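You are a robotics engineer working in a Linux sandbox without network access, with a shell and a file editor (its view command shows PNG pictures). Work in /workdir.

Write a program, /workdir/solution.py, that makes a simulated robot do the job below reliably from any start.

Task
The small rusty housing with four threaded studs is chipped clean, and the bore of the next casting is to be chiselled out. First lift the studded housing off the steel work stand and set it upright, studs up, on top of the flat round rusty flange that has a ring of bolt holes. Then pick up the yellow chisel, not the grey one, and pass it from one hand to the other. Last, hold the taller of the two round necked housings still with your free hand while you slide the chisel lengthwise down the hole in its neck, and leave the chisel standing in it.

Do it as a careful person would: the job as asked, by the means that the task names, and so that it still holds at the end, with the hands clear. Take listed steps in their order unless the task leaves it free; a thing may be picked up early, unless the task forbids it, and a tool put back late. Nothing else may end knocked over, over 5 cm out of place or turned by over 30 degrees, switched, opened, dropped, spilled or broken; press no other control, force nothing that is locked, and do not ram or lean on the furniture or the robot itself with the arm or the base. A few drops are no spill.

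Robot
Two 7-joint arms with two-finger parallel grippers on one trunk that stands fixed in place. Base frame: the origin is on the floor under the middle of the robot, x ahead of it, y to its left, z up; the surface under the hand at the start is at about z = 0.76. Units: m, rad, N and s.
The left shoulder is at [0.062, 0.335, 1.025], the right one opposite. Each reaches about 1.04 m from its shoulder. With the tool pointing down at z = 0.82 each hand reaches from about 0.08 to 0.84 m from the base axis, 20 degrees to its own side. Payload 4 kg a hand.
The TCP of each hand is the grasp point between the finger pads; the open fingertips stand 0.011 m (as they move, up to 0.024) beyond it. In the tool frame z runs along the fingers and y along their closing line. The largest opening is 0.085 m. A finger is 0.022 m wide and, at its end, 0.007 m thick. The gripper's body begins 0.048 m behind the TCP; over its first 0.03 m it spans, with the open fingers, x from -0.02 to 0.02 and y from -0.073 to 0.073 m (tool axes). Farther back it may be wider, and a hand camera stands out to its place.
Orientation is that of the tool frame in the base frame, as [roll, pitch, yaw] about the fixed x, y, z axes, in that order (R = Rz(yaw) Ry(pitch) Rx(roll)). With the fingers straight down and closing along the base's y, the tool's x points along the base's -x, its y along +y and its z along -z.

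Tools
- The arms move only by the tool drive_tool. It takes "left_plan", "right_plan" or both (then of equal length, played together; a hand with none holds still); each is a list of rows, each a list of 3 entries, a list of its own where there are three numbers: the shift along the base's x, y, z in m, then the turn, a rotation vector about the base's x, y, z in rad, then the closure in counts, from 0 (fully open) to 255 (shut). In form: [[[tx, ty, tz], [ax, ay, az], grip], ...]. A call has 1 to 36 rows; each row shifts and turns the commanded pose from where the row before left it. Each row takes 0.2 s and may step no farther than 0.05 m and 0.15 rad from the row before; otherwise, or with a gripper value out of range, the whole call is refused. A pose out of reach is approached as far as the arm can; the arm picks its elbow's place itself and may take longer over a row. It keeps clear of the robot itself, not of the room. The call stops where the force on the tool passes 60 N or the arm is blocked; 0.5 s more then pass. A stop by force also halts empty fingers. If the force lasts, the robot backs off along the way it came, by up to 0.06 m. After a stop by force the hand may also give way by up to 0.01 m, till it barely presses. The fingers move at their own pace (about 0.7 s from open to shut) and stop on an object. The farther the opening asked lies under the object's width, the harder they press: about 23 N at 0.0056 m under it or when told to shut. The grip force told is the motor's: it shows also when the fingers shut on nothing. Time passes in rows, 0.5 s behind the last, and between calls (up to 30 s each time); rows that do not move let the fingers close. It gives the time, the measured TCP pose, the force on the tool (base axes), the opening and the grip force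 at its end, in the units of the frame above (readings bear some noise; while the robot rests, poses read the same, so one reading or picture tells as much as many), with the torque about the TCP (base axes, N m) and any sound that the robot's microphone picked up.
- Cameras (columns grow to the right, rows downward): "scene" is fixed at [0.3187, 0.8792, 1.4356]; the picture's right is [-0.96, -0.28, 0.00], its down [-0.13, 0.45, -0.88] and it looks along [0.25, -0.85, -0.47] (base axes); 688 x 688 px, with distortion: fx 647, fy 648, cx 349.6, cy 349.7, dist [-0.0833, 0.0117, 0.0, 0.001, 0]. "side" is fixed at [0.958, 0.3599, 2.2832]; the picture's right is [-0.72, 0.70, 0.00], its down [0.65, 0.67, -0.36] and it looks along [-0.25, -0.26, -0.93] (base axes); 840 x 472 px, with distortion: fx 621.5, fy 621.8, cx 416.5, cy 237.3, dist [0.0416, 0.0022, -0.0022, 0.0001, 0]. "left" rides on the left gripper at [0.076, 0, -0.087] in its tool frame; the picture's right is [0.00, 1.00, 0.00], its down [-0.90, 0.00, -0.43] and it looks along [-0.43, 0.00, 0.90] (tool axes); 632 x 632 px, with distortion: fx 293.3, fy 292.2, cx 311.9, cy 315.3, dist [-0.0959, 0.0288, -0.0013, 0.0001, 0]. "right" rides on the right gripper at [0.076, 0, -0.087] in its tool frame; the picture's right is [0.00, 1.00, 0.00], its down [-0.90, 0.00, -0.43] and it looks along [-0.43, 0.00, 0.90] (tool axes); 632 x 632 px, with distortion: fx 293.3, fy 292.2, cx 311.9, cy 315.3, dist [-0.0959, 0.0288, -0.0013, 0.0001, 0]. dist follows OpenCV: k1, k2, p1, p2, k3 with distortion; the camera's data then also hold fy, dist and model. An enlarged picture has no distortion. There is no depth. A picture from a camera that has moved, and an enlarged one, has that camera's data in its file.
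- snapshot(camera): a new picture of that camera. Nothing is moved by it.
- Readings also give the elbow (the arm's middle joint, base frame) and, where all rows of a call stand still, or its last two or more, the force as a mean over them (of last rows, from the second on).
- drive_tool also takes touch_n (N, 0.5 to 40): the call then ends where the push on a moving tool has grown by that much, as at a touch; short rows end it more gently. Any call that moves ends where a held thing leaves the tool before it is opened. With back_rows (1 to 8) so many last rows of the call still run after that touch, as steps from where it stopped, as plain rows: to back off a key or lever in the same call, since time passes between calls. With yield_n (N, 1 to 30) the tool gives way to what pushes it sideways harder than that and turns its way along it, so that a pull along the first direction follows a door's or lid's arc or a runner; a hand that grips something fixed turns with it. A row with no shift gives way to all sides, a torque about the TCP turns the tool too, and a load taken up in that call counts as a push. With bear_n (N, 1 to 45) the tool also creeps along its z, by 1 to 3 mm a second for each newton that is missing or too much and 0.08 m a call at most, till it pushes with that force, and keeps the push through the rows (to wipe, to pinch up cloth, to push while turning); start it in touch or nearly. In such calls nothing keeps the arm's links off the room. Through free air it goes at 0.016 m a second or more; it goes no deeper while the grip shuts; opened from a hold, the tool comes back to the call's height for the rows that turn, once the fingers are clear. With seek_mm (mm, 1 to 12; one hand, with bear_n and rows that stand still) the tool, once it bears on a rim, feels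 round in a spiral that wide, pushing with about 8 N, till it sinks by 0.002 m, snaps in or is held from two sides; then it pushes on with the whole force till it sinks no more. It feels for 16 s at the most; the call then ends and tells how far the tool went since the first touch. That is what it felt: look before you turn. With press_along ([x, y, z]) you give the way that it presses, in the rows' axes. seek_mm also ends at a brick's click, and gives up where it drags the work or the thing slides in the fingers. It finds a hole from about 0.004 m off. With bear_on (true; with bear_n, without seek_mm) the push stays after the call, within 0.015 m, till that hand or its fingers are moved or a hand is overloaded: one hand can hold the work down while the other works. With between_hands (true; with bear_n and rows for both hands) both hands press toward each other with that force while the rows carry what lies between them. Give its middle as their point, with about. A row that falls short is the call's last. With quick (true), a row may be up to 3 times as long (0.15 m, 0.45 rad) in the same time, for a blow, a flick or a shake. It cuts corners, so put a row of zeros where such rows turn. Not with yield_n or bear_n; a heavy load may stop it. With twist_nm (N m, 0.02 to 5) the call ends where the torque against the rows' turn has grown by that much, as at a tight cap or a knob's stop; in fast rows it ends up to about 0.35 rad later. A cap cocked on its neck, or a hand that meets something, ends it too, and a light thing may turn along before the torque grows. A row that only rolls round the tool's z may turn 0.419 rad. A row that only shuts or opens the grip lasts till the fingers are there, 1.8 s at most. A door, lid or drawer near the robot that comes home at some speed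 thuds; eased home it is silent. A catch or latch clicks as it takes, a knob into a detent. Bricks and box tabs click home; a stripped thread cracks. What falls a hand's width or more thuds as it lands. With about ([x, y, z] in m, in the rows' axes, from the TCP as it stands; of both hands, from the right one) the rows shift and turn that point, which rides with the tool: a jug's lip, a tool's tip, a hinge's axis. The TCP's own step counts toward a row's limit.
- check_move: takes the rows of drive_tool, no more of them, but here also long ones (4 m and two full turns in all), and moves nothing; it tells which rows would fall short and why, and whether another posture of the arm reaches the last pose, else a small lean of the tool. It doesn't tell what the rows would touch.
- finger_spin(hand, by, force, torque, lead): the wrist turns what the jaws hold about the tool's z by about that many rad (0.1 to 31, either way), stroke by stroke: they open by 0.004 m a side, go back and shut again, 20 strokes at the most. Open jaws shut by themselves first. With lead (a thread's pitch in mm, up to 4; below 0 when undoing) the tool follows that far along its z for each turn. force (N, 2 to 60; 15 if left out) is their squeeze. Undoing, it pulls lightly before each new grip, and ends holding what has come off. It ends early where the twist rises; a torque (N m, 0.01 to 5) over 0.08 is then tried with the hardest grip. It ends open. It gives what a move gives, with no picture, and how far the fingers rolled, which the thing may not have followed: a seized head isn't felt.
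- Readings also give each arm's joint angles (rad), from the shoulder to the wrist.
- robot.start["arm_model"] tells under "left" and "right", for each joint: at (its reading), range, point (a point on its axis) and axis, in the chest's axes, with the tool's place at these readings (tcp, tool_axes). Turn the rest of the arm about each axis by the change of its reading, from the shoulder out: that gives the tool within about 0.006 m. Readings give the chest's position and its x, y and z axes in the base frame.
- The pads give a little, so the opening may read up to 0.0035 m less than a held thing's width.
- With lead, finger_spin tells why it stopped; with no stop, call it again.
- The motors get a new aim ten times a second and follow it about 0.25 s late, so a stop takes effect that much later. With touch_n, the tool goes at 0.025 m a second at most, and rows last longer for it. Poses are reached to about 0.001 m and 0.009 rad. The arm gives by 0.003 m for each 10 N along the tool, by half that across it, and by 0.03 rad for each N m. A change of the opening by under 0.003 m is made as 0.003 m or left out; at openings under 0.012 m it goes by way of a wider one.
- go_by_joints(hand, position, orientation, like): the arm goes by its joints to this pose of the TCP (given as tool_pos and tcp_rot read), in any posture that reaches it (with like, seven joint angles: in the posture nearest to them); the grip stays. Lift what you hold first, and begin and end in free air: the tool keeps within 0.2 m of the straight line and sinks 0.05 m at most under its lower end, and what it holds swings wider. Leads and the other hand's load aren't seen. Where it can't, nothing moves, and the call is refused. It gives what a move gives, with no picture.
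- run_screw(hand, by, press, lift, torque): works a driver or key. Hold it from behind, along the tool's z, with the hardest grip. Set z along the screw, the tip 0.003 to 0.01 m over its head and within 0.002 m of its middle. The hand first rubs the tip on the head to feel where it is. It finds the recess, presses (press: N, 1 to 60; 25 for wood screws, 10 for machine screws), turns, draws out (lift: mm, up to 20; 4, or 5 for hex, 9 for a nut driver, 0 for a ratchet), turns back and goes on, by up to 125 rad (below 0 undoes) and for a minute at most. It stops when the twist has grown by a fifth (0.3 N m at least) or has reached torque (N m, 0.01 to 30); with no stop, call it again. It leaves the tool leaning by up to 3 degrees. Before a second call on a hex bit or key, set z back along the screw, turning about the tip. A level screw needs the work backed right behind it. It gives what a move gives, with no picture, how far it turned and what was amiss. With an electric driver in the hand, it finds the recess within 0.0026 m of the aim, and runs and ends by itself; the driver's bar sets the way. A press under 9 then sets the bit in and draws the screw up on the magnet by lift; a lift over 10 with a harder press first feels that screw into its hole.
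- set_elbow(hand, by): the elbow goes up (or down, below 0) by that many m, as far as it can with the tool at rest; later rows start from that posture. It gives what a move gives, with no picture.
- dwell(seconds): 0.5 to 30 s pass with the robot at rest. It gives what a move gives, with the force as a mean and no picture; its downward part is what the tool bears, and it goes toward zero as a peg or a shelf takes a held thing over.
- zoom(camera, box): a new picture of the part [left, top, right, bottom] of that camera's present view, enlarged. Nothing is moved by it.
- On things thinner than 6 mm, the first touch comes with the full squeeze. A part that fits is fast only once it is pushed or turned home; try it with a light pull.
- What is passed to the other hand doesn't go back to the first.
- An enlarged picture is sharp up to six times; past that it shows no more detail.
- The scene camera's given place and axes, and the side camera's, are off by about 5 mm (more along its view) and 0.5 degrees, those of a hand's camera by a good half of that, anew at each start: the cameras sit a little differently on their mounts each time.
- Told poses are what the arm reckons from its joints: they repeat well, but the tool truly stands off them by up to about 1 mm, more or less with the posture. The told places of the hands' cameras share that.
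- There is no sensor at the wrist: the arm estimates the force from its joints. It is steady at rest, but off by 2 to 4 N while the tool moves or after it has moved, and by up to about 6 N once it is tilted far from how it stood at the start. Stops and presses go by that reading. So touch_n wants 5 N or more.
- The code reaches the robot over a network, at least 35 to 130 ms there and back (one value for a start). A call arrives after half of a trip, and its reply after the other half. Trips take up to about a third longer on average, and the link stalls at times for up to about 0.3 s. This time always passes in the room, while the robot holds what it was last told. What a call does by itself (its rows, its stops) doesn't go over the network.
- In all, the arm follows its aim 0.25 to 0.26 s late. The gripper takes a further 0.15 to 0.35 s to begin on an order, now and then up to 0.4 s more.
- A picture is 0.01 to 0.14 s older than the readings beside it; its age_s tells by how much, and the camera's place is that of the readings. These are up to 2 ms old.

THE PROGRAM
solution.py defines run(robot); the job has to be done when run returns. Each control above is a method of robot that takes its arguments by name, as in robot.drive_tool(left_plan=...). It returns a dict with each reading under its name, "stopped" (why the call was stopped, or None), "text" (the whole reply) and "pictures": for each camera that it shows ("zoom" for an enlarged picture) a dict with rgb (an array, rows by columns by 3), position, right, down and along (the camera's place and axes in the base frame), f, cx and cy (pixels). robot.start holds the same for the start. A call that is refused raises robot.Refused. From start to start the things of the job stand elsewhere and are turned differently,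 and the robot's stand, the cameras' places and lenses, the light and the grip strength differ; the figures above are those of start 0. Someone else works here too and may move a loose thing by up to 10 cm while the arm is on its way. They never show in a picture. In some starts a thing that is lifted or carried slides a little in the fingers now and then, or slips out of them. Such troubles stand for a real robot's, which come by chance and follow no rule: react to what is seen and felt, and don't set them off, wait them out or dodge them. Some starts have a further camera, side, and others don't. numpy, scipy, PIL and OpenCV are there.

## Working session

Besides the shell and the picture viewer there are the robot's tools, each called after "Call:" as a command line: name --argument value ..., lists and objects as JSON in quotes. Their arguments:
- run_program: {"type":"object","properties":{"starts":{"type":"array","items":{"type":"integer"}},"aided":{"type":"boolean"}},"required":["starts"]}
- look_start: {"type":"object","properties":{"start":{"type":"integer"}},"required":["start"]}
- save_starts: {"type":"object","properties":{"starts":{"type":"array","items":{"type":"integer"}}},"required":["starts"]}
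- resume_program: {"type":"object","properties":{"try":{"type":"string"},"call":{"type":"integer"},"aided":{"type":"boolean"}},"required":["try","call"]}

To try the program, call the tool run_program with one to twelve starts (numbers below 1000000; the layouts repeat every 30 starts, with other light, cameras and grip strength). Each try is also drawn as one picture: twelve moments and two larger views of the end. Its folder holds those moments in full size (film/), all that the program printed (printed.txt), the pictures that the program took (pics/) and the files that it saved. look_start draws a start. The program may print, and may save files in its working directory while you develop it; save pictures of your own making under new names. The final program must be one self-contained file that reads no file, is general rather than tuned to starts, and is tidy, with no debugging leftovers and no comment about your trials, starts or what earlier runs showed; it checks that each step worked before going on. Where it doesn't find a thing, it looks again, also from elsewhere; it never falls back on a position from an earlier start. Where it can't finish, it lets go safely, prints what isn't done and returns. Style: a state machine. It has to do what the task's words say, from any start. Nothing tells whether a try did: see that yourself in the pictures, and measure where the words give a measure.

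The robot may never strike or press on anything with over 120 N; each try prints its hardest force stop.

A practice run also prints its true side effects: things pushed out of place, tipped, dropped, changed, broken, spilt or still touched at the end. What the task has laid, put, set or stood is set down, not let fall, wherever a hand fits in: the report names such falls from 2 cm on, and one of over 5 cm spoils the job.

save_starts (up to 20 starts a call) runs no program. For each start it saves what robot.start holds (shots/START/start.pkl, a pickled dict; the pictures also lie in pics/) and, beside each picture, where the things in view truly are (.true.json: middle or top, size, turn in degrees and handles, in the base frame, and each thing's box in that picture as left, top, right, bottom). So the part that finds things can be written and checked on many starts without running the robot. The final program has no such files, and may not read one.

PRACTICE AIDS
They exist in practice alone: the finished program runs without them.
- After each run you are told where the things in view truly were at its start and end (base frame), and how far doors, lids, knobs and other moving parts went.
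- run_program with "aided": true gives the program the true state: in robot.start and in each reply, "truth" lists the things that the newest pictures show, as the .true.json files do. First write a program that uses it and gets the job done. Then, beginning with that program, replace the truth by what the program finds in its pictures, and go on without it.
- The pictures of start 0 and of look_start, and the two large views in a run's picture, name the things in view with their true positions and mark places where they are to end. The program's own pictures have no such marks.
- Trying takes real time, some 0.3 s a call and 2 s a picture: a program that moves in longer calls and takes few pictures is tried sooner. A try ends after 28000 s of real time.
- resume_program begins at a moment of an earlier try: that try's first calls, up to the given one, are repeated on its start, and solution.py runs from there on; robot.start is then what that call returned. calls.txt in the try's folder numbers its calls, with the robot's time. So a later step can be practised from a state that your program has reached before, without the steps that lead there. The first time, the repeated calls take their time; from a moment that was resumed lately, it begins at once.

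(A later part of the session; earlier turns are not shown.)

```bash
cd /workdir && ls && cat build.sh && wc -l src/* dev/* && cat src/e_job.py
```

```text
build.sh
dev
final.py
lg
pics
runs
shots
solution.py
src
start0
view
#!/bin/sh
cd /workdir
cat src/a_geometry.py src/b_vision.py src/c_things.py src/d_robot.py src/e_job.py > final.py
if [ "$1" = final ]; then cp final.py solution.py; else cat final.py dev/probe.py $1 > solution.py; fi
python3 -c "import ast;ast.parse(open('/workdir/solution.py').read())" && wc -l solution.py
   98 src/a_geometry.py
  172 src/b_vision.py
  209 src/c_things.py
  240 src/d_robot.py
  547 src/e_job.py
  132 dev/base.py
   21 dev/ex1.py
   36 dev/ex2.py
  134 dev/ex3.py
    1 dev/h0.npy
   19 dev/kin.py
   64 dev/lib.py
   80 dev/probe.py
    8 dev/sheet.py
   27 dev/t1.py
   11 dev/t2.py
   21 dev/t3.py
   38 dev/util.py
   34 dev/vt.py
 1892 total


# ---------------------------------------------------------------- the job

CRUISE = TABLE + 0.34           # an empty hand passes over everything at this height
CARRY = TABLE + 0.16            # a level chisel passes over the castings at this height
MEETING = np.array([0.55, 0.06, TABLE + 0.19])      # where both hands work with ease
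OFFER_AZ = {"right": rad(45), "left": rad(-45)}
LOOKOUTS = {"left": [((0.62, 0.16, 1.33), (0.78, 0.16, TABLE)), ((0.50, 0.26, 1.33), (0.60, 0.28, TABLE)),
                     ((0.46, 0.48, 1.28), (0.58, 0.42, TABLE))],
            "right": [((0.68, -0.16, 1.33), (0.80, -0.12, TABLE)), ((0.56, -0.18, 1.33), (0.62, -0.22, TABLE)),
                      ((0.46, -0.38, 1.28), (0.50, -0.32, TABLE))]}
OTHER_ANGLES = [np.array(shift) for shift in ((0, 0, 0), (-0.07, 0.04, 0.03), (0.03, -0.05, -0.03))]
PINCH_OPENING, CHISEL_OPENING = 0.026, 0.044
PINCH_DEPTH = 0.0045            # the pinch is centred this far under the housing's upper face
LIFTING_SWIVEL = 1.3            # the elbow swung aside spares the shoulder at long reach
HEAD_GRIP = 0.065               # a grip this far behind the chisel's middle stays out of the bore
ELBOW_ROOM = 0.18               # the hands go no farther than this beyond the work, to keep off the room
MOST_VISITS = 12


class Job:
    """A state machine: each state is a method that does one step, checks it and names the next state."""

    def __init__(self, robot):
        self.rig = Rig(robot)
        self.left, self.right = self.rig.arms
        self.visits = Counter()
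        self.undone = {"housing": "set the studded housing on the flange",
                       "pass": "pass the yellow chisel from hand to hand",
                       "bore": "stand the chisel in the tall housing's bore"}
        self.housing = self.flange = self.stand = self.chisel = self.mouth = self.room_side = None
        self.mouths = []
        self.owner = self.right         # the hand that is to have the chisel; the left one after the pass

    def run(self):
        state = "survey"
        while state != "done":
            self.visits[state] += 1
            if self.visits[state] > MOST_VISITS:
                print(f"Giving up: {state} does not succeed.")
                return self.give_up()
            try:
                state = getattr(self, state)()
            except Setback as setback:
                print(f"{state}: {setback}")
                state = "recover"
        print("The job is done.")

    def other(self, arm):
        return self.left if arm is self.right else self.right

    def other_angle(self, state):
        return OTHER_ANGLES[(self.visits[state] - 1) % len(OTHER_ANGLES)]

    # ------------------------------------------------------------ the room

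    def stand_top(self):
        top = self.stand.at[2]
        return Block(self.stand.at, azimuth(self.stand.R[:, 0]), STAND_HALF, STAND_HALF, 0.0, top - 0.03, top + 0.05)

    def blocks(self):
        """What is known to stand on and beside the table, apart from the chisel."""
        blocks = [cylinder(mouth.at, CASTING_RADIUS, TABLE + CASTING_FOOT) for mouth in self.mouths]
        blocks += [cylinder(mouth.at, NECK_RADIUS + 0.002, mouth.at[2]) for mouth in self.mouths]
        blocks += [cylinder(self.flange.at, FLANGE_RADIUS, self.flange.at[2]),
                   cylinder(self.flange.at, RING_RADIUS + 0.005, self.flange.at[2] + HOUSING_HEIGHT + 0.022)]
        legs = self.stand.at + grid([-1, 1], [-1, 1], [0]) * (STAND_HALF - 0.012) @ self.stand.R.T
        return blocks + [cylinder(leg, 0.018, leg[2]) for leg in legs] + [self.stand_top(), self.room_side]

    def free_spot(self):
        """The place near the meeting point that has room all round."""
        places = MEETING + lattice([-0.02, -0.2, 0], [0.08, 0.1, 0], 0.02)
        room = np.min([block.distance(places - drop * UP) for block in self.blocks() for drop in (0, 0.17)], axis=0)
        return places[np.argmax(np.minimum(room, 0.18) - 0.2 * np.linalg.norm(places - MEETING, axis=1))]

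    def park(self, arm):
        """Take an empty hand up and over to its own side."""
        eye, target = map(np.array, LOOKOUTS[arm.side][-1])
        p, R = view_pose(eye, target, arm.bearing(target))
        if length(arm.p - p) > 0.1:
            arm.rise(CRUISE)
            arm.jump(p, R)

    def look_over_table(self, state):
        return [arm.look_from(eye + self.other_angle(state), np.array(target))
                for arm in self.rig.arms for eye, target in LOOKOUTS[arm.side]]

    def survey(self):
        views = self.look_over_table("survey")
        self.mouths = find_mouths(views, WORK_LOW + 0.04 * UP, WORK_HIGH + 0.17 * UP)[:2]
        self.flange = find_flange(views, WORK_LOW, WORK_HIGH, 1.1, [mouth.at for mouth in self.mouths])
        self.housing = find_housing(views, WORK_LOW + (STAND_HEIGHT + 0.03) * UP, WORK_HIGH + 0.37 * UP, 8)
        self.stand = self.housing and find_stand(views, self.housing.at)
        self.chisel = find_flat_chisel(views)
        if len(self.mouths) < 2 or not (self.flange and self.housing and self.stand):
            return "survey"
        self.mouth = max(self.mouths, key=lambda mouth: mouth.at[2])
        outermost = min(thing.at[1] for thing in (self.flange, self.housing, *self.mouths))
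        self.room_side = Block(np.array([0.0, outermost - ELBOW_ROOM - 1.0, 0.0]), 0.0, 2.0, 1.0, 0.0, 0.0, 3.0)
        return "grip_housing"

    # ------------------------------------------------------------ the studded housing

    def pinch_pose(self, housing):
        """Across the upper ring, through the window that faces the arm, swung a little towards the arm."""
        up, outward = housing.R[:, 2], heading(self.right.bearing(housing.at))
        window = max((sign * housing.R[:, k] for sign in (-1, 1) for k in (0, 1)), key=lambda way: way @ outward)
        swing = np.clip(np.arctan2(np.cross(window, outward) @ up, window @ outward), -rad(15), rad(15))
        p = housing.at - PINCH_DEPTH * up - 0.042 * turn(up * swing * 0.5) @ window
        return p, axes(turn(up * swing) @ window, up)

    def grip_housing(self):
        arm, rough = self.right, self.housing
        az = arm.bearing(rough.at)
        arm.set_fingers(FULL_OPENING)
        views = [arm.look_from(rough.at - 0.14 * heading(az + side) + 0.24 * UP + 0.4 * self.other_angle("grip_housing"),
                               rough.at, 0.11) for side in (rad(35), rad(-35))]
        self.housing = find_housing(views, rough.at - 0.03, rough.at + 0.03, 2)
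        if not self.housing:
            return "survey"
        p, R = self.pinch_pose(self.housing)
        arm.jump(p - 0.13 * R[:, 2] + 0.04 * R[:, 1], R, LIFTING_SWIVEL)
        arm.set_fingers(PINCH_OPENING)
        arm.move(p - 0.055 * R[:, 2], R, step=0.02)
        now = refine(HOUSING, [arm.look()], self.housing.at, self.housing.R, freedom((X, Y, UP), 0.004), (0.002, 0.001))
        in_place = now.score > 0.9 and length(now.at - self.housing.at) < 0.012
        if in_place and arm.feel(p, R, touch=10) < 0.006 and arm.grasp("housing", self.housing, PINCH_DEPTH):
            return "lift_housing"
        arm.set_fingers(PINCH_OPENING)
        arm.move(p - 0.12 * R[:, 2], R, step=0.02)
        arm.rise(rough.at[2] + 0.12)
        return "grip_housing"

    def lift_housing(self):
        arm = self.right
        arm.move(arm.p - 0.035 * arm.R[:, 2] + 0.03 * arm.R[:, 1], step=0.008)
        arm.move(arm.p - 0.06 * heading(arm.bearing(arm.p)) + 0.015 * UP, step=0.02)
        arm.move(at_height(self.free_spot() - 0.1 * Y + 0.07 * X, arm.p[2]), aim(rad(-10), rad(8), -np.pi / 2), 0.03, 0.08)
        return "set_housing"

    def setting_pose(self, az):
        """The hand's pose with the housing upright in the middle of the flange."""
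        R = aim(az, 0.0, -np.pi / 2)
        return self.flange.at + HOUSING_HEIGHT * UP - R @ self.right.load.at, R

    def setting_direction(self):
        """The way to the flange on which the lower knuckle keeps clear of the chisel."""
        if not self.chisel:
            return rad(-30)
        lying = Block(self.chisel.at, azimuth(self.chisel.R[:, 2]), CHISEL_LENGTH / 2, 0.0, 0.014, TABLE, TABLE + 0.06)

        def merit(az):
            knuckle = at_height(self.flange.at, TABLE + 0.02) - np.outer(np.linspace(0.08, 0.18, 6), heading(az))
            return min(lying.distance(knuckle).min(), 0.04) - 0.01 * abs(az - rad(-30))
        return max(rad(np.arange(-70, 16, 5)), key=merit)

    def sight_housing(self):
        """Measure where the housing sits in the fingers by now."""
        arm = self.right
        R = arm.R
        seen = refine(HOUSING, [arm.look()], *arm.held(), freedom((R[:, 0], R[:, 2]), 0.006, (R[:, 1],), 0.08), (0.004, 0.002, 0.001))
        if seen.score > 0.6:
            arm.note_load(seen)

    def set_housing(self):
        arm, az = self.right, self.setting_direction()
        p, R = self.setting_pose(az)
        for back, up in ((0.08, 0.16), (0.08, 0.22)):
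            arm.move(p - back * heading(az) + up * UP - 0.03 * R[:, 0], aim(az, rad(14), -np.pi / 2), 0.03, 0.08)
            seen = find_flange([arm.look()], self.flange.at - 0.12, self.flange.at + 0.12, 0.7)
            if seen:
                self.flange = seen if length(seen.at - self.flange.at) > 0.008 else self.flange
                break
        arm.move(self.setting_pose(az)[0] + 0.04 * UP, R, 0.025, 0.07)
        self.sight_housing()
        p, R = self.setting_pose(az)
        arm.move(p + 0.015 * UP, R, 0.01)
        for _ in range(3):
            arm.feel(p - 0.012 * UP, R, step=0.002, touch=7)
            if arm.p[2] - p[2] < 0.005:
                break
        if abs(arm.p[2] - p[2]) > 0.009:
            arm.move(p + 0.05 * UP, R, 0.01)
            return "set_housing"
        arm.set_fingers(PINCH_OPENING)
        arm.back_off(0.045)
        arm.move(arm.p - 0.02 * heading(az) + 0.16 * UP, aim(az, rad(30), -np.pi / 2))
        return "check_housing"

    def check_housing(self):
        arm, top = self.right, self.flange.at + HOUSING_HEIGHT * UP
        arm.set_fingers(FULL_OPENING)
        arm.rise(CRUISE)
        az = arm.bearing(top)
        views = [arm.look_from(top - 0.16 * heading(az + side) + 0.36 * UP + self.other_angle("check_housing"), top, 0.17)
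                 for side in (rad(20), rad(-40))]
        self.housing = find_housing(views, top - [0.1, 0.1, 0.035], top + [0.1, 0.1, 0.015], 3)
        if not self.housing:
            return "check_housing"
        off = self.housing.at - top
        if length(off[:2]) > 0.015 or abs(off[2]) > 0.012 or angle_between(self.housing.R[:, 2], UP) > rad(6):
            return "grip_housing"
        del self.undone["housing"]
        return "grip_chisel" if self.chisel else "find_chisel"

    # ------------------------------------------------------------ picking up the chisel

    def find_chisel(self):
        """Look from above where the chisel was last known, then over the whole table."""
        arm, near = self.owner, at_height(self.chisel.at if self.chisel else MEETING, TABLE)
        shift, az = self.other_angle("find_chisel"), arm.bearing(near)
        self.park(self.other(arm))
        arm.rise(CRUISE)
        arm.set_fingers(FULL_OPENING)
        views = [arm.look_from(near - 0.15 * heading(az + side) + 0.48 * UP + shift, near) for side in (rad(60), rad(-60))]
        self.chisel = find_loose_chisel(views, self.blocks())
        if not self.chisel:
            self.park(arm)
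            self.chisel = find_loose_chisel(views + self.look_over_table("find_chisel"), self.blocks())
            return "find_chisel"
        if chisel_gap(self.chisel, self.blocks()) < 0.03:
            middle, across = self.chisel.at, heading(azimuth(self.chisel.R[:, 2]) + np.pi / 2)
            views += [arm.look_from(at_height(middle + side * across, TABLE + 0.48), middle, 0.16) for side in (-0.15, 0.15)]
            self.chisel = find_loose_chisel(views, self.blocks()) or self.chisel
        return "grip_chisel"

    def chisel_grasps(self, arm):
        """Each way for an arm to take the loose chisel: its merit, the pose, and whether it suits the next step."""
        axis, blocks = self.chisel.R[:, 2], self.blocks()
        square = axes(-UP + axis * axis[2], np.cross(UP, axis))
        best_along, best_lean = (0.0, 0.0) if arm is self.right else (-0.045, 15.0)
        pads = grid([-0.011, 0.011], [-CHISEL_OPENING / 2 - 0.007, CHISEL_OPENING / 2 + 0.007], [fingertip(0.02)])
        for along, lean, roll, flip in grid(np.arange(-0.075, 0.05, 0.015), np.arange(-60, 61, 15), [-12, 0, 12], [0, 1]):
            R = turn(axis * rad(roll)) @ square @ turn(-Y * rad(lean)) @ turn(UP * np.pi * flip)
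            if R[2, 2] > -0.2:
                continue
            p = self.chisel.at + along * axis - 0.004 * R[:, 2]
            p = p + R[:, 2] * max(0, TABLE + 0.002 - (p + pads @ R.T)[:, 2].min()) / R[2, 2]
            if not (arm.reaches(p, R) and arm.reaches(p - 0.06 * R[:, 2], R)):
                continue
            gap = hand_clearance(blocks, p, R, CHISEL_OPENING, 0.1)
            gap = min(gap, (p + gripper_balls(0)[:3, :3] @ R.T)[:, 2].min() - TABLE - 0.03)
            in_place = abs(along) < 0.02 if arm is self.right else along < -0.04
            suits = arm is self.owner and not flip and in_place and abs(lean - best_lean) < 20
            merit = (100 * min(gap, 0.008) + 10 * min(gap, 0.03) + 0.5 * suits - 0.01 * abs(roll)
                     - 4 * abs(along - best_along * suits) - 0.003 * abs(lean - best_lean * suits))
            if gap > 0:
                yield merit, p, R, suits

    def grip_chisel(self):
        for arm in (self.owner, self.other(self.owner)):
            grasps = list(self.chisel_grasps(arm))
            if grasps:
                break
        else:
            return "find_chisel"
        _, p, R, suits = max(grasps, key=lambda grasp: grasp[0])
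        self.park(self.other(arm))
        arm.rise(CRUISE)
        arm.jump(arm.within_reach(at_height(p - 0.1 * R[:, 2], CRUISE), R), R)
        arm.set_fingers(CHISEL_OPENING)
        arm.move(arm.within_reach(p - 0.09 * R[:, 2], R), R)
        planned = self.chisel
        self.chisel = refind_chisel([arm.look()], planned)
        if not self.chisel:
            self.chisel = planned
            return "find_chisel"
        swing = turn(UP * wrap(azimuth(self.chisel.R[:, 2]) - azimuth(planned.R[:, 2])))
        if length(self.chisel.at - planned.at) > 0.02 or angle_between(swing @ X, X) > rad(10):
            return "grip_chisel"
        p, R = self.chisel.at + swing @ (p - planned.at), swing @ R
        arm.move(p - 0.04 * R[:, 2], R, step=0.02)
        short = arm.feel(p, R, touch=10)
        now = refind_chisel([arm.look()], self.chisel)
        if now and short < 0.006 and self.lies_between_pads(now, arm) and arm.grasp("chisel", now):
            self.lift_chisel(arm)
            return "raise_chisel" if suits else "move_chisel_clear"
        arm.set_fingers(CHISEL_OPENING)
        arm.move(arm.within_reach(p - 0.1 * R[:, 2], R), step=0.02)
        return "find_chisel"

    def lies_between_pads(self, now, arm):
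        along = abs((now.at - self.chisel.at) @ self.chisel.R[:, 2])
        point = now.at + now.R[:, 2] * ((arm.p - now.at) @ now.R[:, 2])
        return (along < 0.012 and abs((point - arm.p) @ arm.R[:, 1]) < 0.008
                and angle_between(now.R[:, 2], self.chisel.R[:, 2]) < rad(10))

    def lift_chisel(self, arm):
        """Lift the chisel over the castings, after drawing it out from under the work stand if it lies there."""
        points, top = chisel_points(self.chisel), self.stand_top()
        out = heading(azimuth(self.chisel.R[:, 2]))
        out *= np.sign(out @ (arm.p - top.at))
        draw = next((d for d in np.arange(0, 0.2, 0.02)
                     if top.distance(points * [1, 1, 0] + d * out + top.at[2] * UP).min() > 0.025), 0.2)
        if draw:
            arm.move(arm.p + draw * out + 0.01 * UP, step=0.015)
        arm.move(arm.within_reach(arm.p - 0.03 * arm.R[:, 2] + 0.04 * UP, arm.R), step=0.015)
        arm.rise(CARRY + max(0, self.chisel.at[2] - points[:, 2].min()))

    def lay_chisel_down(self, arm):
        """Lay the held chisel flat on the free spot."""
        spot = self.free_spot()
        arm.move(at_height(spot, max(arm.p[2], spot[2])))
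        arm.jump(arm.p, aim(OFFER_AZ[arm.side], np.pi / 2))
        axis = arm.held()[1][:, 2]
        R = turn_onto(axis, axis * [1, 1, 0]) @ arm.R
        p = at_height(spot, TABLE + CHISEL_WIDTH / 2) - R @ arm.load.at
        arm.move(p + 0.04 * UP, R, step=0.02)
        arm.feel(p - 0.005 * UP, R, step=0.003)
        self.chisel = Found(at_height(spot, TABLE + CHISEL_WIDTH / 2), R @ arm.load.R, 0.0)
        arm.set_fingers(CHISEL_OPENING)
        arm.back_off(0.06)

    def move_chisel_clear(self):
        self.lay_chisel_down(self.left if self.left.load else self.right)
        return "grip_chisel"

    # ------------------------------------------------------------ from hand to hand

    @staticmethod
    def hanging_pose(arm, tip, az):
        """The pose in which the held chisel hangs plumb, with its edge at tip."""
        axis = arm.load.R[:, 2]
        R = aim(az, np.arctan2(axis[2], -axis[0]))
        return tip - R @ (arm.load.at + axis * CHISEL_LENGTH / 2), R

    @staticmethod
    def sight_chisel(arm, views, slide):
        """Measure how the chisel sits in a hand, and with slide also how far it has slid; tells whether it was seen."""
        R, (at, frame) = arm.R, arm.held()
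        frame = turn_onto(frame[:, 2], frame[:, 2] - R[:, 1] * (frame[:, 2] @ R[:, 1])) @ frame
        grip = at + frame[:, 2] * ((arm.p - at) @ frame[:, 2])
        leans = turn(np.outer([-0.3, 0.0, 0.3], R[:, 1]))
        seen = best_of([fit_chisel(views, grip + lean @ (at - grip), lean @ frame, (R[:, 0], R[:, 2]), (R[:, 1],), 0.05, False)
                        for lean in leans], 1.0)
        if seen:
            axis = seen.R[:, 2]
            slid = (seen.at - grip) @ axis - (at - grip) @ frame[:, 2]
            arm.note_load(seen if slide else seen._replace(at=seen.at - slid * axis))
        return bool(seen)

    def raise_chisel(self):
        """Bring the chisel over the free spot and stand it up there, edge down."""
        arm, spot = self.owner, self.free_spot()
        az = OFFER_AZ[arm.side]
        p, R = self.hanging_pose(arm, at_height(spot, TABLE + 0.09), az)
        turning_place = at_height(spot - 0.04 * heading(az), max(arm.p[2], CARRY))
        arm.move(turning_place, step=0.03)
        arm.jump(turning_place, aim(az, np.pi / 2))
        arm.move(p, R, spin=0.09)
        return "pass_chisel" if arm is self.right else "hold_casting"

    @staticmethod
    def take_by_head(arm, chisel, az):
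        """Take the upright chisel from the side, near its head; tells whether the hand has it."""
        axis = chisel.R[:, 2]
        p, R = chisel.at - HEAD_GRIP * axis, turn_onto(-UP, axis) @ aim(az, rad(30))
        arm.set_fingers(0.05)
        arm.move(p - 0.05 * R[:, 2], R, step=0.025)
        if arm.feel(p, R, touch=10) < 0.008 and arm.grasp("chisel", chisel):
            return True
        arm.set_fingers(0.05)
        arm.back_off(0.08)
        return False

    def pass_chisel(self):
        giver, taker = self.right, self.left
        az = OFFER_AZ["left"]
        taker.set_fingers(FULL_OPENING)
        taker.jump(giver.held()[0] - 0.11 * heading(az) + 0.11 * UP + 0.3 * self.other_angle("pass_chisel"), aim(az, rad(25)))
        if not self.sight_chisel(giver, [taker.look(), giver.look()], slide=True):
            return "pass_chisel"
        self.chisel = Found(*giver.held(), 0.0)
        if (self.chisel.at - giver.p) @ self.chisel.R[:, 2] > HEAD_GRIP - 0.04:
            self.park(taker)
            return "move_chisel_clear"
        if not self.take_by_head(taker, self.chisel, az):
            return "pass_chisel"
        self.owner = taker
        giver.set_fingers(0.06)
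        giver.back_off(0.045)
        del self.undone["pass"]
        return "hold_casting"

    # ------------------------------------------------------------ into the bore

    def refind_mouth(self, view, spread):
        near = self.mouth.at
        mouths = find_mouths([view], near - spread * (X + Y), near + spread * (X + Y))
        if mouths:
            self.mouths = [mouths[0] if mouth is self.mouth else mouth for mouth in self.mouths]
            self.mouth = mouths[0]
        return bool(mouths)

    def neck_pose(self):
        az = self.right.bearing(self.mouth.at)
        return self.mouth.at - 0.021 * UP - 0.004 * heading(az), aim(az, rad(14)), az

    def hold_casting(self):
        carrier, holder = self.left, self.right
        p, R, az = self.neck_pose()
        wait, hang = self.hanging_pose(carrier, self.mouth.at + 0.09 * heading(az + np.pi / 2) + 0.045 * UP, az - np.pi / 2)
        carrier.move(at_height(carrier.p, wait[2]), hang, step=0.03)
        carrier.move(wait, hang, step=0.03)
        holder.set_fingers(FULL_OPENING)
        lookout = p - 0.10 * heading(az) + 0.14 * UP + 0.4 * self.other_angle("hold_casting")
        if angle_between(holder.R[:, 2], R[:, 2]) > rad(30):
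            holder.jump(at_height(p - 0.28 * heading(az), CRUISE), R)
        holder.move(lookout, R)
        view = holder.look()
        if not self.refind_mouth(view, 0.11) or length(self.neck_pose()[0] - p) > 0.02:
            return "hold_casting"
        if not self.sight_chisel(carrier, [view], slide=False):
            return "hold_casting"
        p, R, az = self.neck_pose()
        holder.move(p - 0.052 * heading(az) + 0.05 * UP, R, step=0.02)
        holder.move(p - 0.046 * heading(az), R, step=0.02)
        if self.refind_mouth(holder.look(), 0.02):
            p = self.neck_pose()[0]
            if holder.feel(p, R, touch=12) < 0.008:
                holder.set_fingers(0.0)
                if abs(holder.opening - 2 * NECK_RADIUS) < 0.006:
                    return "insert_chisel"
        self.release_casting()
        return "hold_casting"

    def release_casting(self):
        arm = self.right
        back = -heading(azimuth(arm.R[:, 2]))
        arm.set_fingers(FULL_OPENING)
        arm.move(arm.p + 0.05 * back, step=0.02)
        arm.move(arm.p + 0.065 * back + 0.13 * UP, step=0.03)

    def chisel_over_mouth(self):
        """How far the chisel shows beside the bore's middle in the holding hand's picture, or None."""
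        sideways = self.right.R[:, 1]
        offsets = np.arange(-0.04, 0.041, 0.001)
        places = (self.mouth.at + np.outer(offsets, sideways))[:, None] + np.outer(np.linspace(0.02, 0.06, 9), UP)
        yellow = self.right.look().colour(YELLOW, places.reshape(-1, 3), 0.001)[0].reshape(len(offsets), -1).mean(1)
        return float(offsets @ yellow / yellow.sum()) if yellow.sum() > 4 else None

    def insert_chisel(self):
        carrier, holder = self.left, self.right
        az = azimuth(holder.R[:, 2]) - np.pi / 2
        self.refind_mouth(holder.look(), 0.012)
        high, R = self.hanging_pose(carrier, self.mouth.at + 0.045 * UP, az)
        floor = self.hanging_pose(carrier, at_height(self.mouth.at, TABLE), az)[0]
        carrier.move(high, R, step=0.02)
        carrier.feel(high - 0.04 * UP, R, step=0.008)
        beside = self.chisel_over_mouth()
        if beside is not None and abs(beside) < 0.008:
            for _ in range(3):
                if carrier.feel(floor + 0.015 * UP, R, touch=7) < 0.05:
                    break
            beside = self.chisel_over_mouth()
            if carrier.p[2] - floor[2] < 0.065 and beside is not None and abs(beside) < 0.012:
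                return "let_go"
        carrier.move(high, R, step=0.015)
        self.release_casting()
        return "hold_casting"

    def let_go(self):
        """Stand the chisel on the bottom of the bore, then take both hands away."""
        for _ in range(3):
            before = self.left.p[2]
            self.left.feel(self.left.p - 0.04 * UP, step=0.002, touch=7)
            if before - self.left.p[2] < 0.002:
                break
        self.left.set_fingers(0.05)
        self.left.back_off(0.12)
        self.release_casting()
        return "check_chisel"

    def chisel_stands_in_bore(self):
        places = self.mouth.at + lattice([-0.024, -0.024, 0.02], [0.024, 0.024, 0.06], 0.008)
        return len(coloured([arm.look() for arm in self.rig.arms], places, YELLOW, 0.003, 0.6, 2)) >= 8

    def check_chisel(self):
        self.left.set_fingers(FULL_OPENING)
        if not self.chisel_stands_in_bore():
            self.chisel = self.mouth
            return "find_chisel"
        del self.undone["bore"]
        return "done"

    def retake_chisel(self):
        """The chisel has slipped over the bore. If it fell in, take it up again so as to set it down properly."""
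        arm, az = self.left, azimuth(self.left.R[:, 2])
        upright = Found(at_height(self.mouth.at, TABLE + CHISEL_LENGTH / 2), turn(X * np.pi), 0.0)
        arm.set_fingers(FULL_OPENING)
        arm.back_off(0.07)
        arm.move(upright.at + HEAD_GRIP * UP - 0.1 * aim(az, rad(30))[:, 2], aim(az, rad(30)), step=0.02)
        if not self.chisel_stands_in_bore():
            return "recover"
        views = [each.look() for each in self.rig.arms]
        seen = refine(CHISEL, views, upright.at, upright.R, freedom((X, Y), 0.005, (X, Y), 0.03), (0.004, 0.002, 0.001))
        return "insert_chisel" if self.take_by_head(arm, seen, az) else "retake_chisel"

    # ------------------------------------------------------------ when a step has gone wrong

    def recover(self):
        """Free the hands that hold nothing, and go on from the step that is due."""
        lost_at, self.rig.lost_at = self.rig.lost_at, None
        if lost_at is not None and "housing" not in self.undone:
            self.chisel = Found(lost_at, np.eye(3), 0.0)
            if self.right.closure == 255 and abs(self.right.opening - 2 * NECK_RADIUS) < 0.006:
                return "retake_chisel"
        for arm in self.rig.arms:
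            if not arm.load:
                self.withdraw(arm)
        if "housing" in self.undone:
            return "set_housing" if self.right.load else "survey"
        if self.owner.load:
            return "pass_chisel" if self.owner is self.right else "hold_casting"
        return "move_chisel_clear" if self.other(self.owner).load else "find_chisel"

    def withdraw(self, arm):
        if arm.p[2] < CRUISE - 0.01:
            arm.set_fingers(min(arm.opening + 0.025, FULL_OPENING))
            arm.move(arm.within_reach(arm.p - 0.1 * arm.R[:, 2], arm.R), step=0.02)
            arm.rise(CRUISE)

    def put_down(self, arm):
        if arm.load.name == "chisel":
            arm.rise(CRUISE)
            self.lay_chisel_down(arm)
        else:
            spot = self.free_spot()
            arm.move(at_height(spot, max(arm.p[2], spot[2])), aim(0.0, rad(15), -np.pi / 2), step=0.02)
            arm.feel(at_height(spot, TABLE), step=0.004)

    def give_up(self):
        for arm in sorted(self.rig.arms, key=lambda arm: bool(arm.load)):
            try:
                if arm.load:
                    self.put_down(arm)
                self.withdraw(arm)
                self.park(arm)
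            except Setback as setback:
                print(setback)
        for step in self.undone.values():
            print(f"Not done: {step}.")


def run(robot):
    Job(robot).run()
```

```bash
cd /workdir && cat src/a_geometry.py src/d_robot.py dev/probe.py
```

```text
"""Set the studded housing on the flange, pass the yellow chisel from hand to hand and
stand it in the bore of the taller necked housing while the free hand holds that still."""
from collections import Counter, namedtuple

import cv2
import numpy as np
from scipy.spatial.transform import Rotation

rad = np.radians
X, Y, UP = np.eye(3)
TABLE = 0.76
WORK_LOW, WORK_HIGH = np.array([0.26, -0.65, TABLE]), np.array([1.05, 0.65, TABLE])

# The gripper, in its tool frame.
FULL_OPENING = 0.085
WRIST_BACK = 0.31
CAMERA_AT = np.array([0.076, 0.0, -0.087])
CAMERA_DIP = 0.444

# The sizes of the things.
RING_RADIUS, RING_BORE, RING_THICKNESS = 0.0515, 0.0285, 0.007
HOUSING_HEIGHT = 0.0535         # from its foot to the face that carries the studs
FLANGE_RADIUS, FLANGE_BORE, FLANGE_HEIGHT = 0.071, 0.035, 0.030
NECK_RADIUS, NECK_BORE, CASTING_RADIUS, CASTING_FOOT = 0.0305, 0.020, 0.068, 0.040
CHISEL_LENGTH, CHISEL_WIDTH = 0.196, 0.022
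STAND_HALF, STAND_HEIGHT = 0.139, 0.195


# ---------------------------------------------------------------- geometry

def unit(v):
    v = np.asarray(v, float)
    return v / np.linalg.norm(v)


def length(v):
    return float(np.linalg.norm(v))


def wrap(angle):
    return (angle + np.pi) % (2 * np.pi) - np.pi


def azimuth(v):
    return float(np.arctan2(v[1], v[0]))


def heading(az):
    return np.array([np.cos(az), np.sin(az), 0.0])


def at_height(point, z):
    return np.array([point[0], point[1], z])


def angle_between(a, b):
    return float(np.arccos(np.clip(unit(a) @ unit(b), -1, 1)))


def turn(rotation_vector):
    return Rotation.from_rotvec(rotation_vector).as_matrix()


def turn_between(before, after):
    return Rotation.from_matrix(after @ before.T).as_rotvec()


def turn_onto(a, b):
    """The shortest turn that takes direction a to direction b."""
    return turn(unit(np.cross(a, b) + 1e-12) * angle_between(a, b))


def axes(z, y):
    """The frame with this z axis whose y axis lies nearest to y."""
    z = unit(z)
    y = unit(y - z * (y @ z))
    return np.column_stack([np.cross(y, z), y, z])


def aim(az, dip, roll=0.0):
    """The tool pointing towards az and dip under the level; without roll its camera is on top."""
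    return turn(UP * az) @ turn(Y * dip) @ axes(X, -Y) @ turn(UP * roll)


def view_pose(eye, target, az):
    """The tool pose that puts its camera at eye, looking at target, with the picture's top towards az."""
    R = axes(np.subtract(target, eye), heading(az - np.pi / 2)) @ turn(Y * CAMERA_DIP)
    return eye - R @ CAMERA_AT, R


def grid(*ranges):
    return np.stack(np.meshgrid(*ranges, indexing="ij"), -1).reshape(-1, len(ranges))


def fingertip(opening):
    """How far the fingertips stand beyond the TCP."""
    return 0.024 - 0.013 * (opening / FULL_OPENING) ** 3



# ---------------------------------------------------------------- what stands in the way

class Block(namedtuple("Block", "at az half_length half_width rounding low high")):
    """An upright prism with rounded corners: a cylinder, a slab or a lying rod."""

    def distance(self, points):
        local = np.abs((points - self.at) @ turn(UP * self.az))[..., :2]
        beside = np.linalg.norm(np.maximum(local - [self.half_length, self.half_width], 0), axis=-1) - self.rounding
        over = np.maximum(points[..., 2] - self.high, self.low - points[..., 2])
        return np.where((beside > 0) & (over > 0), np.hypot(beside, over), np.maximum(beside, over))


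def cylinder(at, radius, high):
    return Block(at, 0.0, 0.0, 0.0, radius, TABLE, high)


def gripper_balls(opening):
    """Balls that fill the hand and its wrist, as rows of x, y, z and radius in the tool frame."""
    half, tip = opening / 2, fingertip(opening)
    balls = [(0, 0, -0.075, 0.028), (0.08, 0, -0.095, 0.028), (-0.033, 0, -0.095, 0.026)]
    balls += [(0, 0, z, 0.046) for z in np.linspace(-0.12, -WRIST_BACK, 5)]
    for side in (-1, 1):
        balls += [(x, side * (half + 0.004), tip - 0.005, 0.005) for x in (-0.007, 0.007)]
        balls += [(0, side * (half + 0.008), tip - 0.022, 0.01), (0, side * (half + 0.014), tip - 0.05, 0.016),
                  (0, side * (0.045 + 0.28 * half), -0.065, 0.018), (0.055, side * 0.025, -0.14, 0.025)]
    return np.array(balls)


def hand_clearance(blocks, p, R, opening, way_in):
    """The least gap between the hand and the blocks, while it comes way_in along its z to the pose."""
    balls = gripper_balls(opening)
    points = (p - np.outer(np.linspace(0, way_in, 4), R[:, 2]))[:, None] + balls[:, :3] @ R.T
    return min((block.distance(points) - balls[:, 3]).min() for block in blocks)


# ---------------------------------------------------------------- the arms

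class Setback(Exception):
    """A step went wrong."""


class Refusal(Setback):
    """The robot would not make a move."""


class Chain:
    """An arm's kinematics, for choosing the posture in which it goes to a pose."""

    def __init__(self, start, side):
        model = start["arm_model"][side]
        base, chest = np.array(start["chest position"]), np.array(start["chest axes"]).T
        self.zero = np.array(model["at"])
        self.low, self.high = np.array(model["range"]).T
        self.points = np.array(model["point"]) @ chest.T + base
        self.axes = np.array([unit(chest @ axis) for axis in model["axis"]])
        self.tcp, self.tool = chest @ model["tcp"] + base, chest @ np.array(model["tool_axes"]).T
        self.shoulder = at_height(self.points[0], self.points[1, 2])

    def forward(self, joints):
        """The tool's pose and its Jacobian."""
        R, shift, points, spins = np.eye(3), np.zeros(3), [], []
        for point, axis, step in zip(self.points, self.axes, turn(self.axes * (joints - self.zero)[:, None])):
            points.append(R @ point + shift)
            spins.append(R @ axis)
            R, shift = R @ step, shift + R @ (point - step @ point)
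        p = R @ self.tcp + shift
        return p, R @ self.tool, np.hstack([np.cross(spins, p - np.array(points)), 0.3 * np.array(spins)]).T

    def posture(self, p, R, swivel):
        """Joint angles for a pose, with the elbow on top or swung aside by swivel, and the wrist unwound."""
        pan = np.sign(self.axes[0, 2]) * azimuth(p - WRIST_BACK * R[:, 2] - self.shoulder)
        joints = np.array([pan, 0.6, swivel, 1.4, 0.0, 1.0, 0.0])
        for _ in range(80):
            here, tool, jacobian = self.forward(joints)
            jacobian[:, 2] = 0
            miss = np.r_[p - here, 0.3 * turn_between(tool, R)]
            change = np.linalg.solve(jacobian.T @ jacobian + 3e-4 * np.eye(7), jacobian.T @ miss)
            joints += change / max(1, np.abs(change).max() / 0.3)
            joints[3] = np.clip(joints[3], 0.2, self.high[3])
        flipped = joints * [1, 1, 1, 1, 1, -1, 1] + np.pi * np.array([0, 0, 0, 0, 1, 0, 1])
        best = min(wrap(joints), wrap(flipped), key=lambda q: 6 * q[4] ** 2 + q[6] ** 2)
        return np.clip(best, self.low, self.high).tolist()


class Rig:
    """The link to the robot, with its latest readings. It notices when a hand has lost its load."""

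    def __init__(self, robot):
        self.robot, self.readings = robot, dict(robot.start)
        self.lost_at = None
        self.arms = [Arm(self, side) for side in ("left", "right")]

    def call(self, control, **arguments):
        try:
            reply = getattr(self.robot, control)(**arguments)
        except self.robot.Refused as refusal:
            raise Refusal(f"{control} was refused: {refusal}") from refusal
        self.readings.update(reply)
        for arm in self.arms:
            if arm.load and not arm.load.fits(arm.opening):
                name, arm.load, self.lost_at = arm.load.name, None, arm.p
                raise Setback(f"the {name} slipped out of the {arm.side} hand")
        return reply


class Load(namedtuple("Load", "name at R")):
    """What a hand holds, and its pose in the tool frame."""

    def fits(self, opening):
        least, most = {"housing": (0.005, 0.013), "chisel": (0.016, 0.029)}[self.name]
        return least < opening < most


class Arm:
    def __init__(self, rig, side):
        self.rig, self.side = rig, side
        self.chain = Chain(rig.readings, side)
        self.shoulder = self.chain.shoulder
        self.closure, self.load = 0, None
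        self.lens = rig.readings["pictures"][side]
        self.camera_error = mount_error(self.lens, self.p, self.R)

    @property
    def p(self):
        return np.array(self.rig.readings[f"{self.side}_tool_pos"])

    @property
    def R(self):
        return Rotation.from_euler("xyz", self.rig.readings[f"{self.side}_tcp_rot"]).as_matrix()

    @property
    def opening(self):
        return self.rig.readings[f"{self.side}_gripper_width"]

    def bearing(self, point):
        return azimuth(point - self.shoulder)

    def stretch(self, p, R):
        return length(p - WRIST_BACK * R[:, 2] - self.shoulder)

    def reaches(self, p, R):
        return 0.26 < self.stretch(p, R) < 0.72

    def within_reach(self, p, R):
        """The place p, drawn towards the shoulder as far as the arm needs."""
        inward = -heading(self.bearing(p - WRIST_BACK * R[:, 2]))
        return next((q for q in p + np.outer(np.arange(0, 0.4, 0.01), inward) if self.stretch(q, R) < 0.7), p)

    def drive(self, rows, **limits):
        for first in range(0, len(rows), 36):
            stopped = self.rig.call("drive_tool", **{f"{self.side}_plan": rows[first:first + 36]}, **limits)["stopped"]
            if stopped:
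                return stopped
        return None

    def rows_to(self, p, R, step, spin):
        shift, twist = p - self.p, turn_between(self.R, self.R if R is None else R)
        count = max(1, int(np.ceil(max(length(shift) / step, length(twist) / spin))))
        return [[(shift / count).tolist(), (twist / count).tolist(), self.closure]] * count

    def move(self, p, R=None, step=0.04, spin=0.12):
        """Go straight to a pose through free air."""
        stopped = self.drive(self.rows_to(p, R, step, spin))
        if stopped:
            raise Setback(f"the {self.side} arm {stopped}")
        if length(self.p - p) > 0.003:
            self.rig.call("dwell", seconds=0.6)

    def feel(self, p, R=None, step=0.005, touch=8):
        """Go slowly towards a pose till the hand touches something; tells how far it stayed short."""
        self.drive(self.rows_to(p, R, step, 0.03), touch_n=touch)
        return length(self.p - p)

    def go_by_joints(self, p, R, swivel):
        stopped = self.rig.call("go_by_joints", hand=self.side, position=[float(v) for v in p],
                                orientation=Rotation.from_matrix(R).as_euler("xyz").tolist(),
                                like=self.chain.posture(p, R, swivel))["stopped"]
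        if stopped:
            raise Setback(f"the {self.side} arm {stopped}")

    def jump(self, p, R, swivel=0.0):
        """Go to a pose in a posture chosen afresh, if need be by way of a plain one."""
        try:
            self.go_by_joints(p, R, swivel)
        except Refusal:
            halfway = at_height((self.p + p) / 2, max(self.p[2], p[2]))
            self.go_by_joints(halfway, aim(self.bearing(halfway), rad(65)), 0.0)
            self.go_by_joints(p, R, swivel)

    def rise(self, height):
        if self.p[2] < height - 0.01:
            self.move(self.within_reach(at_height(self.p, height), self.R))

    def back_off(self, distance):
        self.move(self.p - distance * self.R[:, 2], step=0.02)

    def set_fingers(self, opening):
        self.load = None
        self.closure = int(round(255 * (1 - opening / FULL_OPENING)))
        self.drive([[[0, 0, 0], [0, 0, 0], self.closure]])

    def grasp(self, name, thing, offset=0.0):
        """Shut the fingers on a thing, which they centre between them; tells whether they have it."""
        self.set_fingers(0.0)
        load = Load(name, (thing.at - self.p) @ self.R * [1, 0, 1] + offset * Y, self.R.T @ thing.R)
        self.load = load if load.fits(self.opening) else None
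        return self.load is not None

    def held(self):
        """The pose of the load."""
        return self.p + self.R @ self.load.at, self.R @ self.load.R

    def note_load(self, seen):
        self.load = Load(self.load.name, (seen.at - self.p) @ self.R, self.R.T @ seen.R)

    def look(self, field=None):
        """A view from the hand's camera; with field (half width over distance), its enlarged middle."""
        if field:
            half, u, v = self.lens["f"] * field, self.lens["cx"], self.lens["cy"]
            box = [int(u - half), int(v - half), int(u + half), int(v + half)]
            picture = self.rig.call("zoom", camera=self.side, box=box)["pictures"]["zoom"]
        else:
            picture = self.rig.call("snapshot", camera=self.side)["pictures"][self.side]
        picture = dict(picture, position=picture["position"] + self.R @ self.camera_error)
        return View(picture, [hull for arm in self.rig.arms for hull in gripper_hulls(arm.p, arm.R, arm.opening)])

    def look_from(self, eye, target, radius=None):
        """Take the camera to eye, or as near as the arm gets with ease, and look at target."""
        eye, az = np.clip(eye, [0.3, -0.42, TABLE], [1.0, 0.55, 1.4]), self.bearing(target)
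        outward = heading(self.bearing(eye))
        out = (eye - self.shoulder) @ outward
        for distance in np.arange(max(out, 0.4), 0.39, -0.02):
            place = eye + (distance - out) * outward
            p, R = view_pose(place, target, az)
            if self.stretch(p, R) < 0.7:
                break
        self.jump(p, R)
        return self.look(radius and radius / length(target - place))


# ======== development instrumentation
import pickle as _pickle, time as _time
_say = print
def _log(*a):
    with open('log.txt', 'a') as f: _say(*a, file=f)
def print(*a):
    _say(_S['t'], *[str(x)[:150] for x in a]); _log('PRINT', *a)
_S = dict(t=0.0, truth={}, state='', n=0, job=None)
np.set_printoptions(precision=3, suppress=True, linewidth=200)
def _true(key):
    L = [t for n, t in _S['truth'].items() if key in n and 'centre' in t]
    return f"{L[0]['centre']} y{L[0]['yaw']} t{L[0]['tilt']}" if L else ''
_call = Rig.call
def _logged_call(self, control, **kw):
    reply = None; _S['n'] += 1
    class Spy:
        Refused = self.robot.Refused
        def __getattr__(s, name):
            def f(**k):
                nonlocal reply
                reply = getattr(real, name)(**k); return reply
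            return f
    real, self.robot = self.robot, Spy()
    try: return _call(self, control, **kw)
    finally:
        self.robot = real
        if reply is not None:
            L = self.readings; _S['t'] = L['time_s']
            for t in reply.get('truth') or []: _S['truth'][t['name']] = t
            h = kw.get('hand') or kw.get('camera') or ('left' if 'left_plan' in kw else 'right')
            if control in ('snapshot', 'zoom'):
                pic = dict(next(iter(reply['pictures'].values()))); pic['rgb'] = cv2.imencode('.png', pic['rgb'])[1]
                arm = [a for a in self.arms if a.side == h][0]; pic['position'] = pic['position'] + arm.R @ arm.camera_error
                with open('shots.pkl', 'ab') as f:
                    _pickle.dump(dict(tag=_S['state'], cam=h, pic=pic, fixed=True, call=_S['n'], truth=dict(_S['truth']), read={k: v for k, v in L.items() if k not in ('pictures', 'text', 'truth', 'arm_model')}), f)
                _log(f"#{_S['n']} {L['time_s']:.1f} {control} {h}")
            else:
                extra = 'OUT-OF-REACH' if 'out of reach' in reply['text'] else ''
                extra += ' HEARD ' + reply['text'].split('heard')[1][:20] if 'heard' in reply['text'] else ''
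                rows = kw.get(h + '_plan'); what = control[:5] + (f"[{len(rows)}]" if rows else '') + (' touch' if 'touch_n' in kw else '')
                _log(f"#{_S['n']} {L['time_s']:.1f} {what} {h} {np.round(L[h + '_tool_pos'], 3).tolist()} F{L[h + '_force']} w{L[h + '_gripper_width']} q{np.round(L[h + '_joint angles'], 1).tolist()} e{np.round(L[h + '_elbow'], 2).tolist()} {extra} {(reply['stopped'] or '')[:75]}")
                if 'OUT' in extra: _say(L['time_s'], 'OUT OF REACH', _S['state'])
Rig.call = _logged_call
def _show(f):
    if f is None: return 'None'
    if isinstance(f, list): return ' ; '.join(_show(x) for x in f)
    if isinstance(f, Found): return f"{f.at} z{f.R[:, 2].round(2)} s{f.score:.2f}"
    return str(f)
def _wrap(name, key):
    g = globals()[name]
    def w(*a, **k):
        t = _time.process_time(); r = g(*a, **k); _log(f"   {name} -> {_show(r)} | true {_true(key)} ({_time.process_time() - t:.1f}s)"); return r
    globals()[name] = w
for _n, _k in dict(find_housing='studded', find_stand='stand', find_flange='flange', find_mouths='tall bearing', find_loose_chisel='yellow', find_flat_chisel='yellow', find_propped_chisel='yellow', refind_chisel='yellow', mount_error='none').items(): _wrap(_n, _k)
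def _wrap_method(name):
    g = getattr(Job, name); static = isinstance(Job.__dict__[name], staticmethod)
    def w(self, *a, **k):
        _S['job'] = self
        if name in _STATES: _S['state'] = name; _log('==', name); _S['path'].append(name)
        r = g(*a, **k) if static else g(self, *a, **k)
        if name not in _STATES: _log(f"   {name} -> {r} held {[(a.held()[0], a.held()[1][:, 2].round(2), 'in tool', a.load.at, a.load.R[:, 2].round(2)) for a in self.rig.arms if a.load]} | true {_true('studded' if 'housing' in name else 'yellow')}")
        return r
    setattr(Job, name, w)
_S['path'] = []
_STATES = 'survey grip_housing lift_housing set_housing check_housing find_chisel grip_chisel move_chisel_clear raise_chisel pass_chisel hold_casting insert_chisel let_go check_chisel retake_chisel recover give_up'.split()
for _n in _STATES + ['sight_chisel', 'sight_housing', 'chisel_stands_in_bore', 'chisel_over_mouth']: _wrap_method(_n)
_refine = refine
def refine(model, *a):
    r = _refine(model, *a)
    if model is HOUSING and sys._getframe(1).f_code.co_name in ('sight_housing', 'grip_housing'): _log('   refine housing', _show(r))
    return r
import sys
_run = run
def run(robot):
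    try: _run(robot)
    finally:
        rep = {k: v for k, v in Counter(_S['path']).items() if v > 1}
        if rep: _say('repeats', rep)
```

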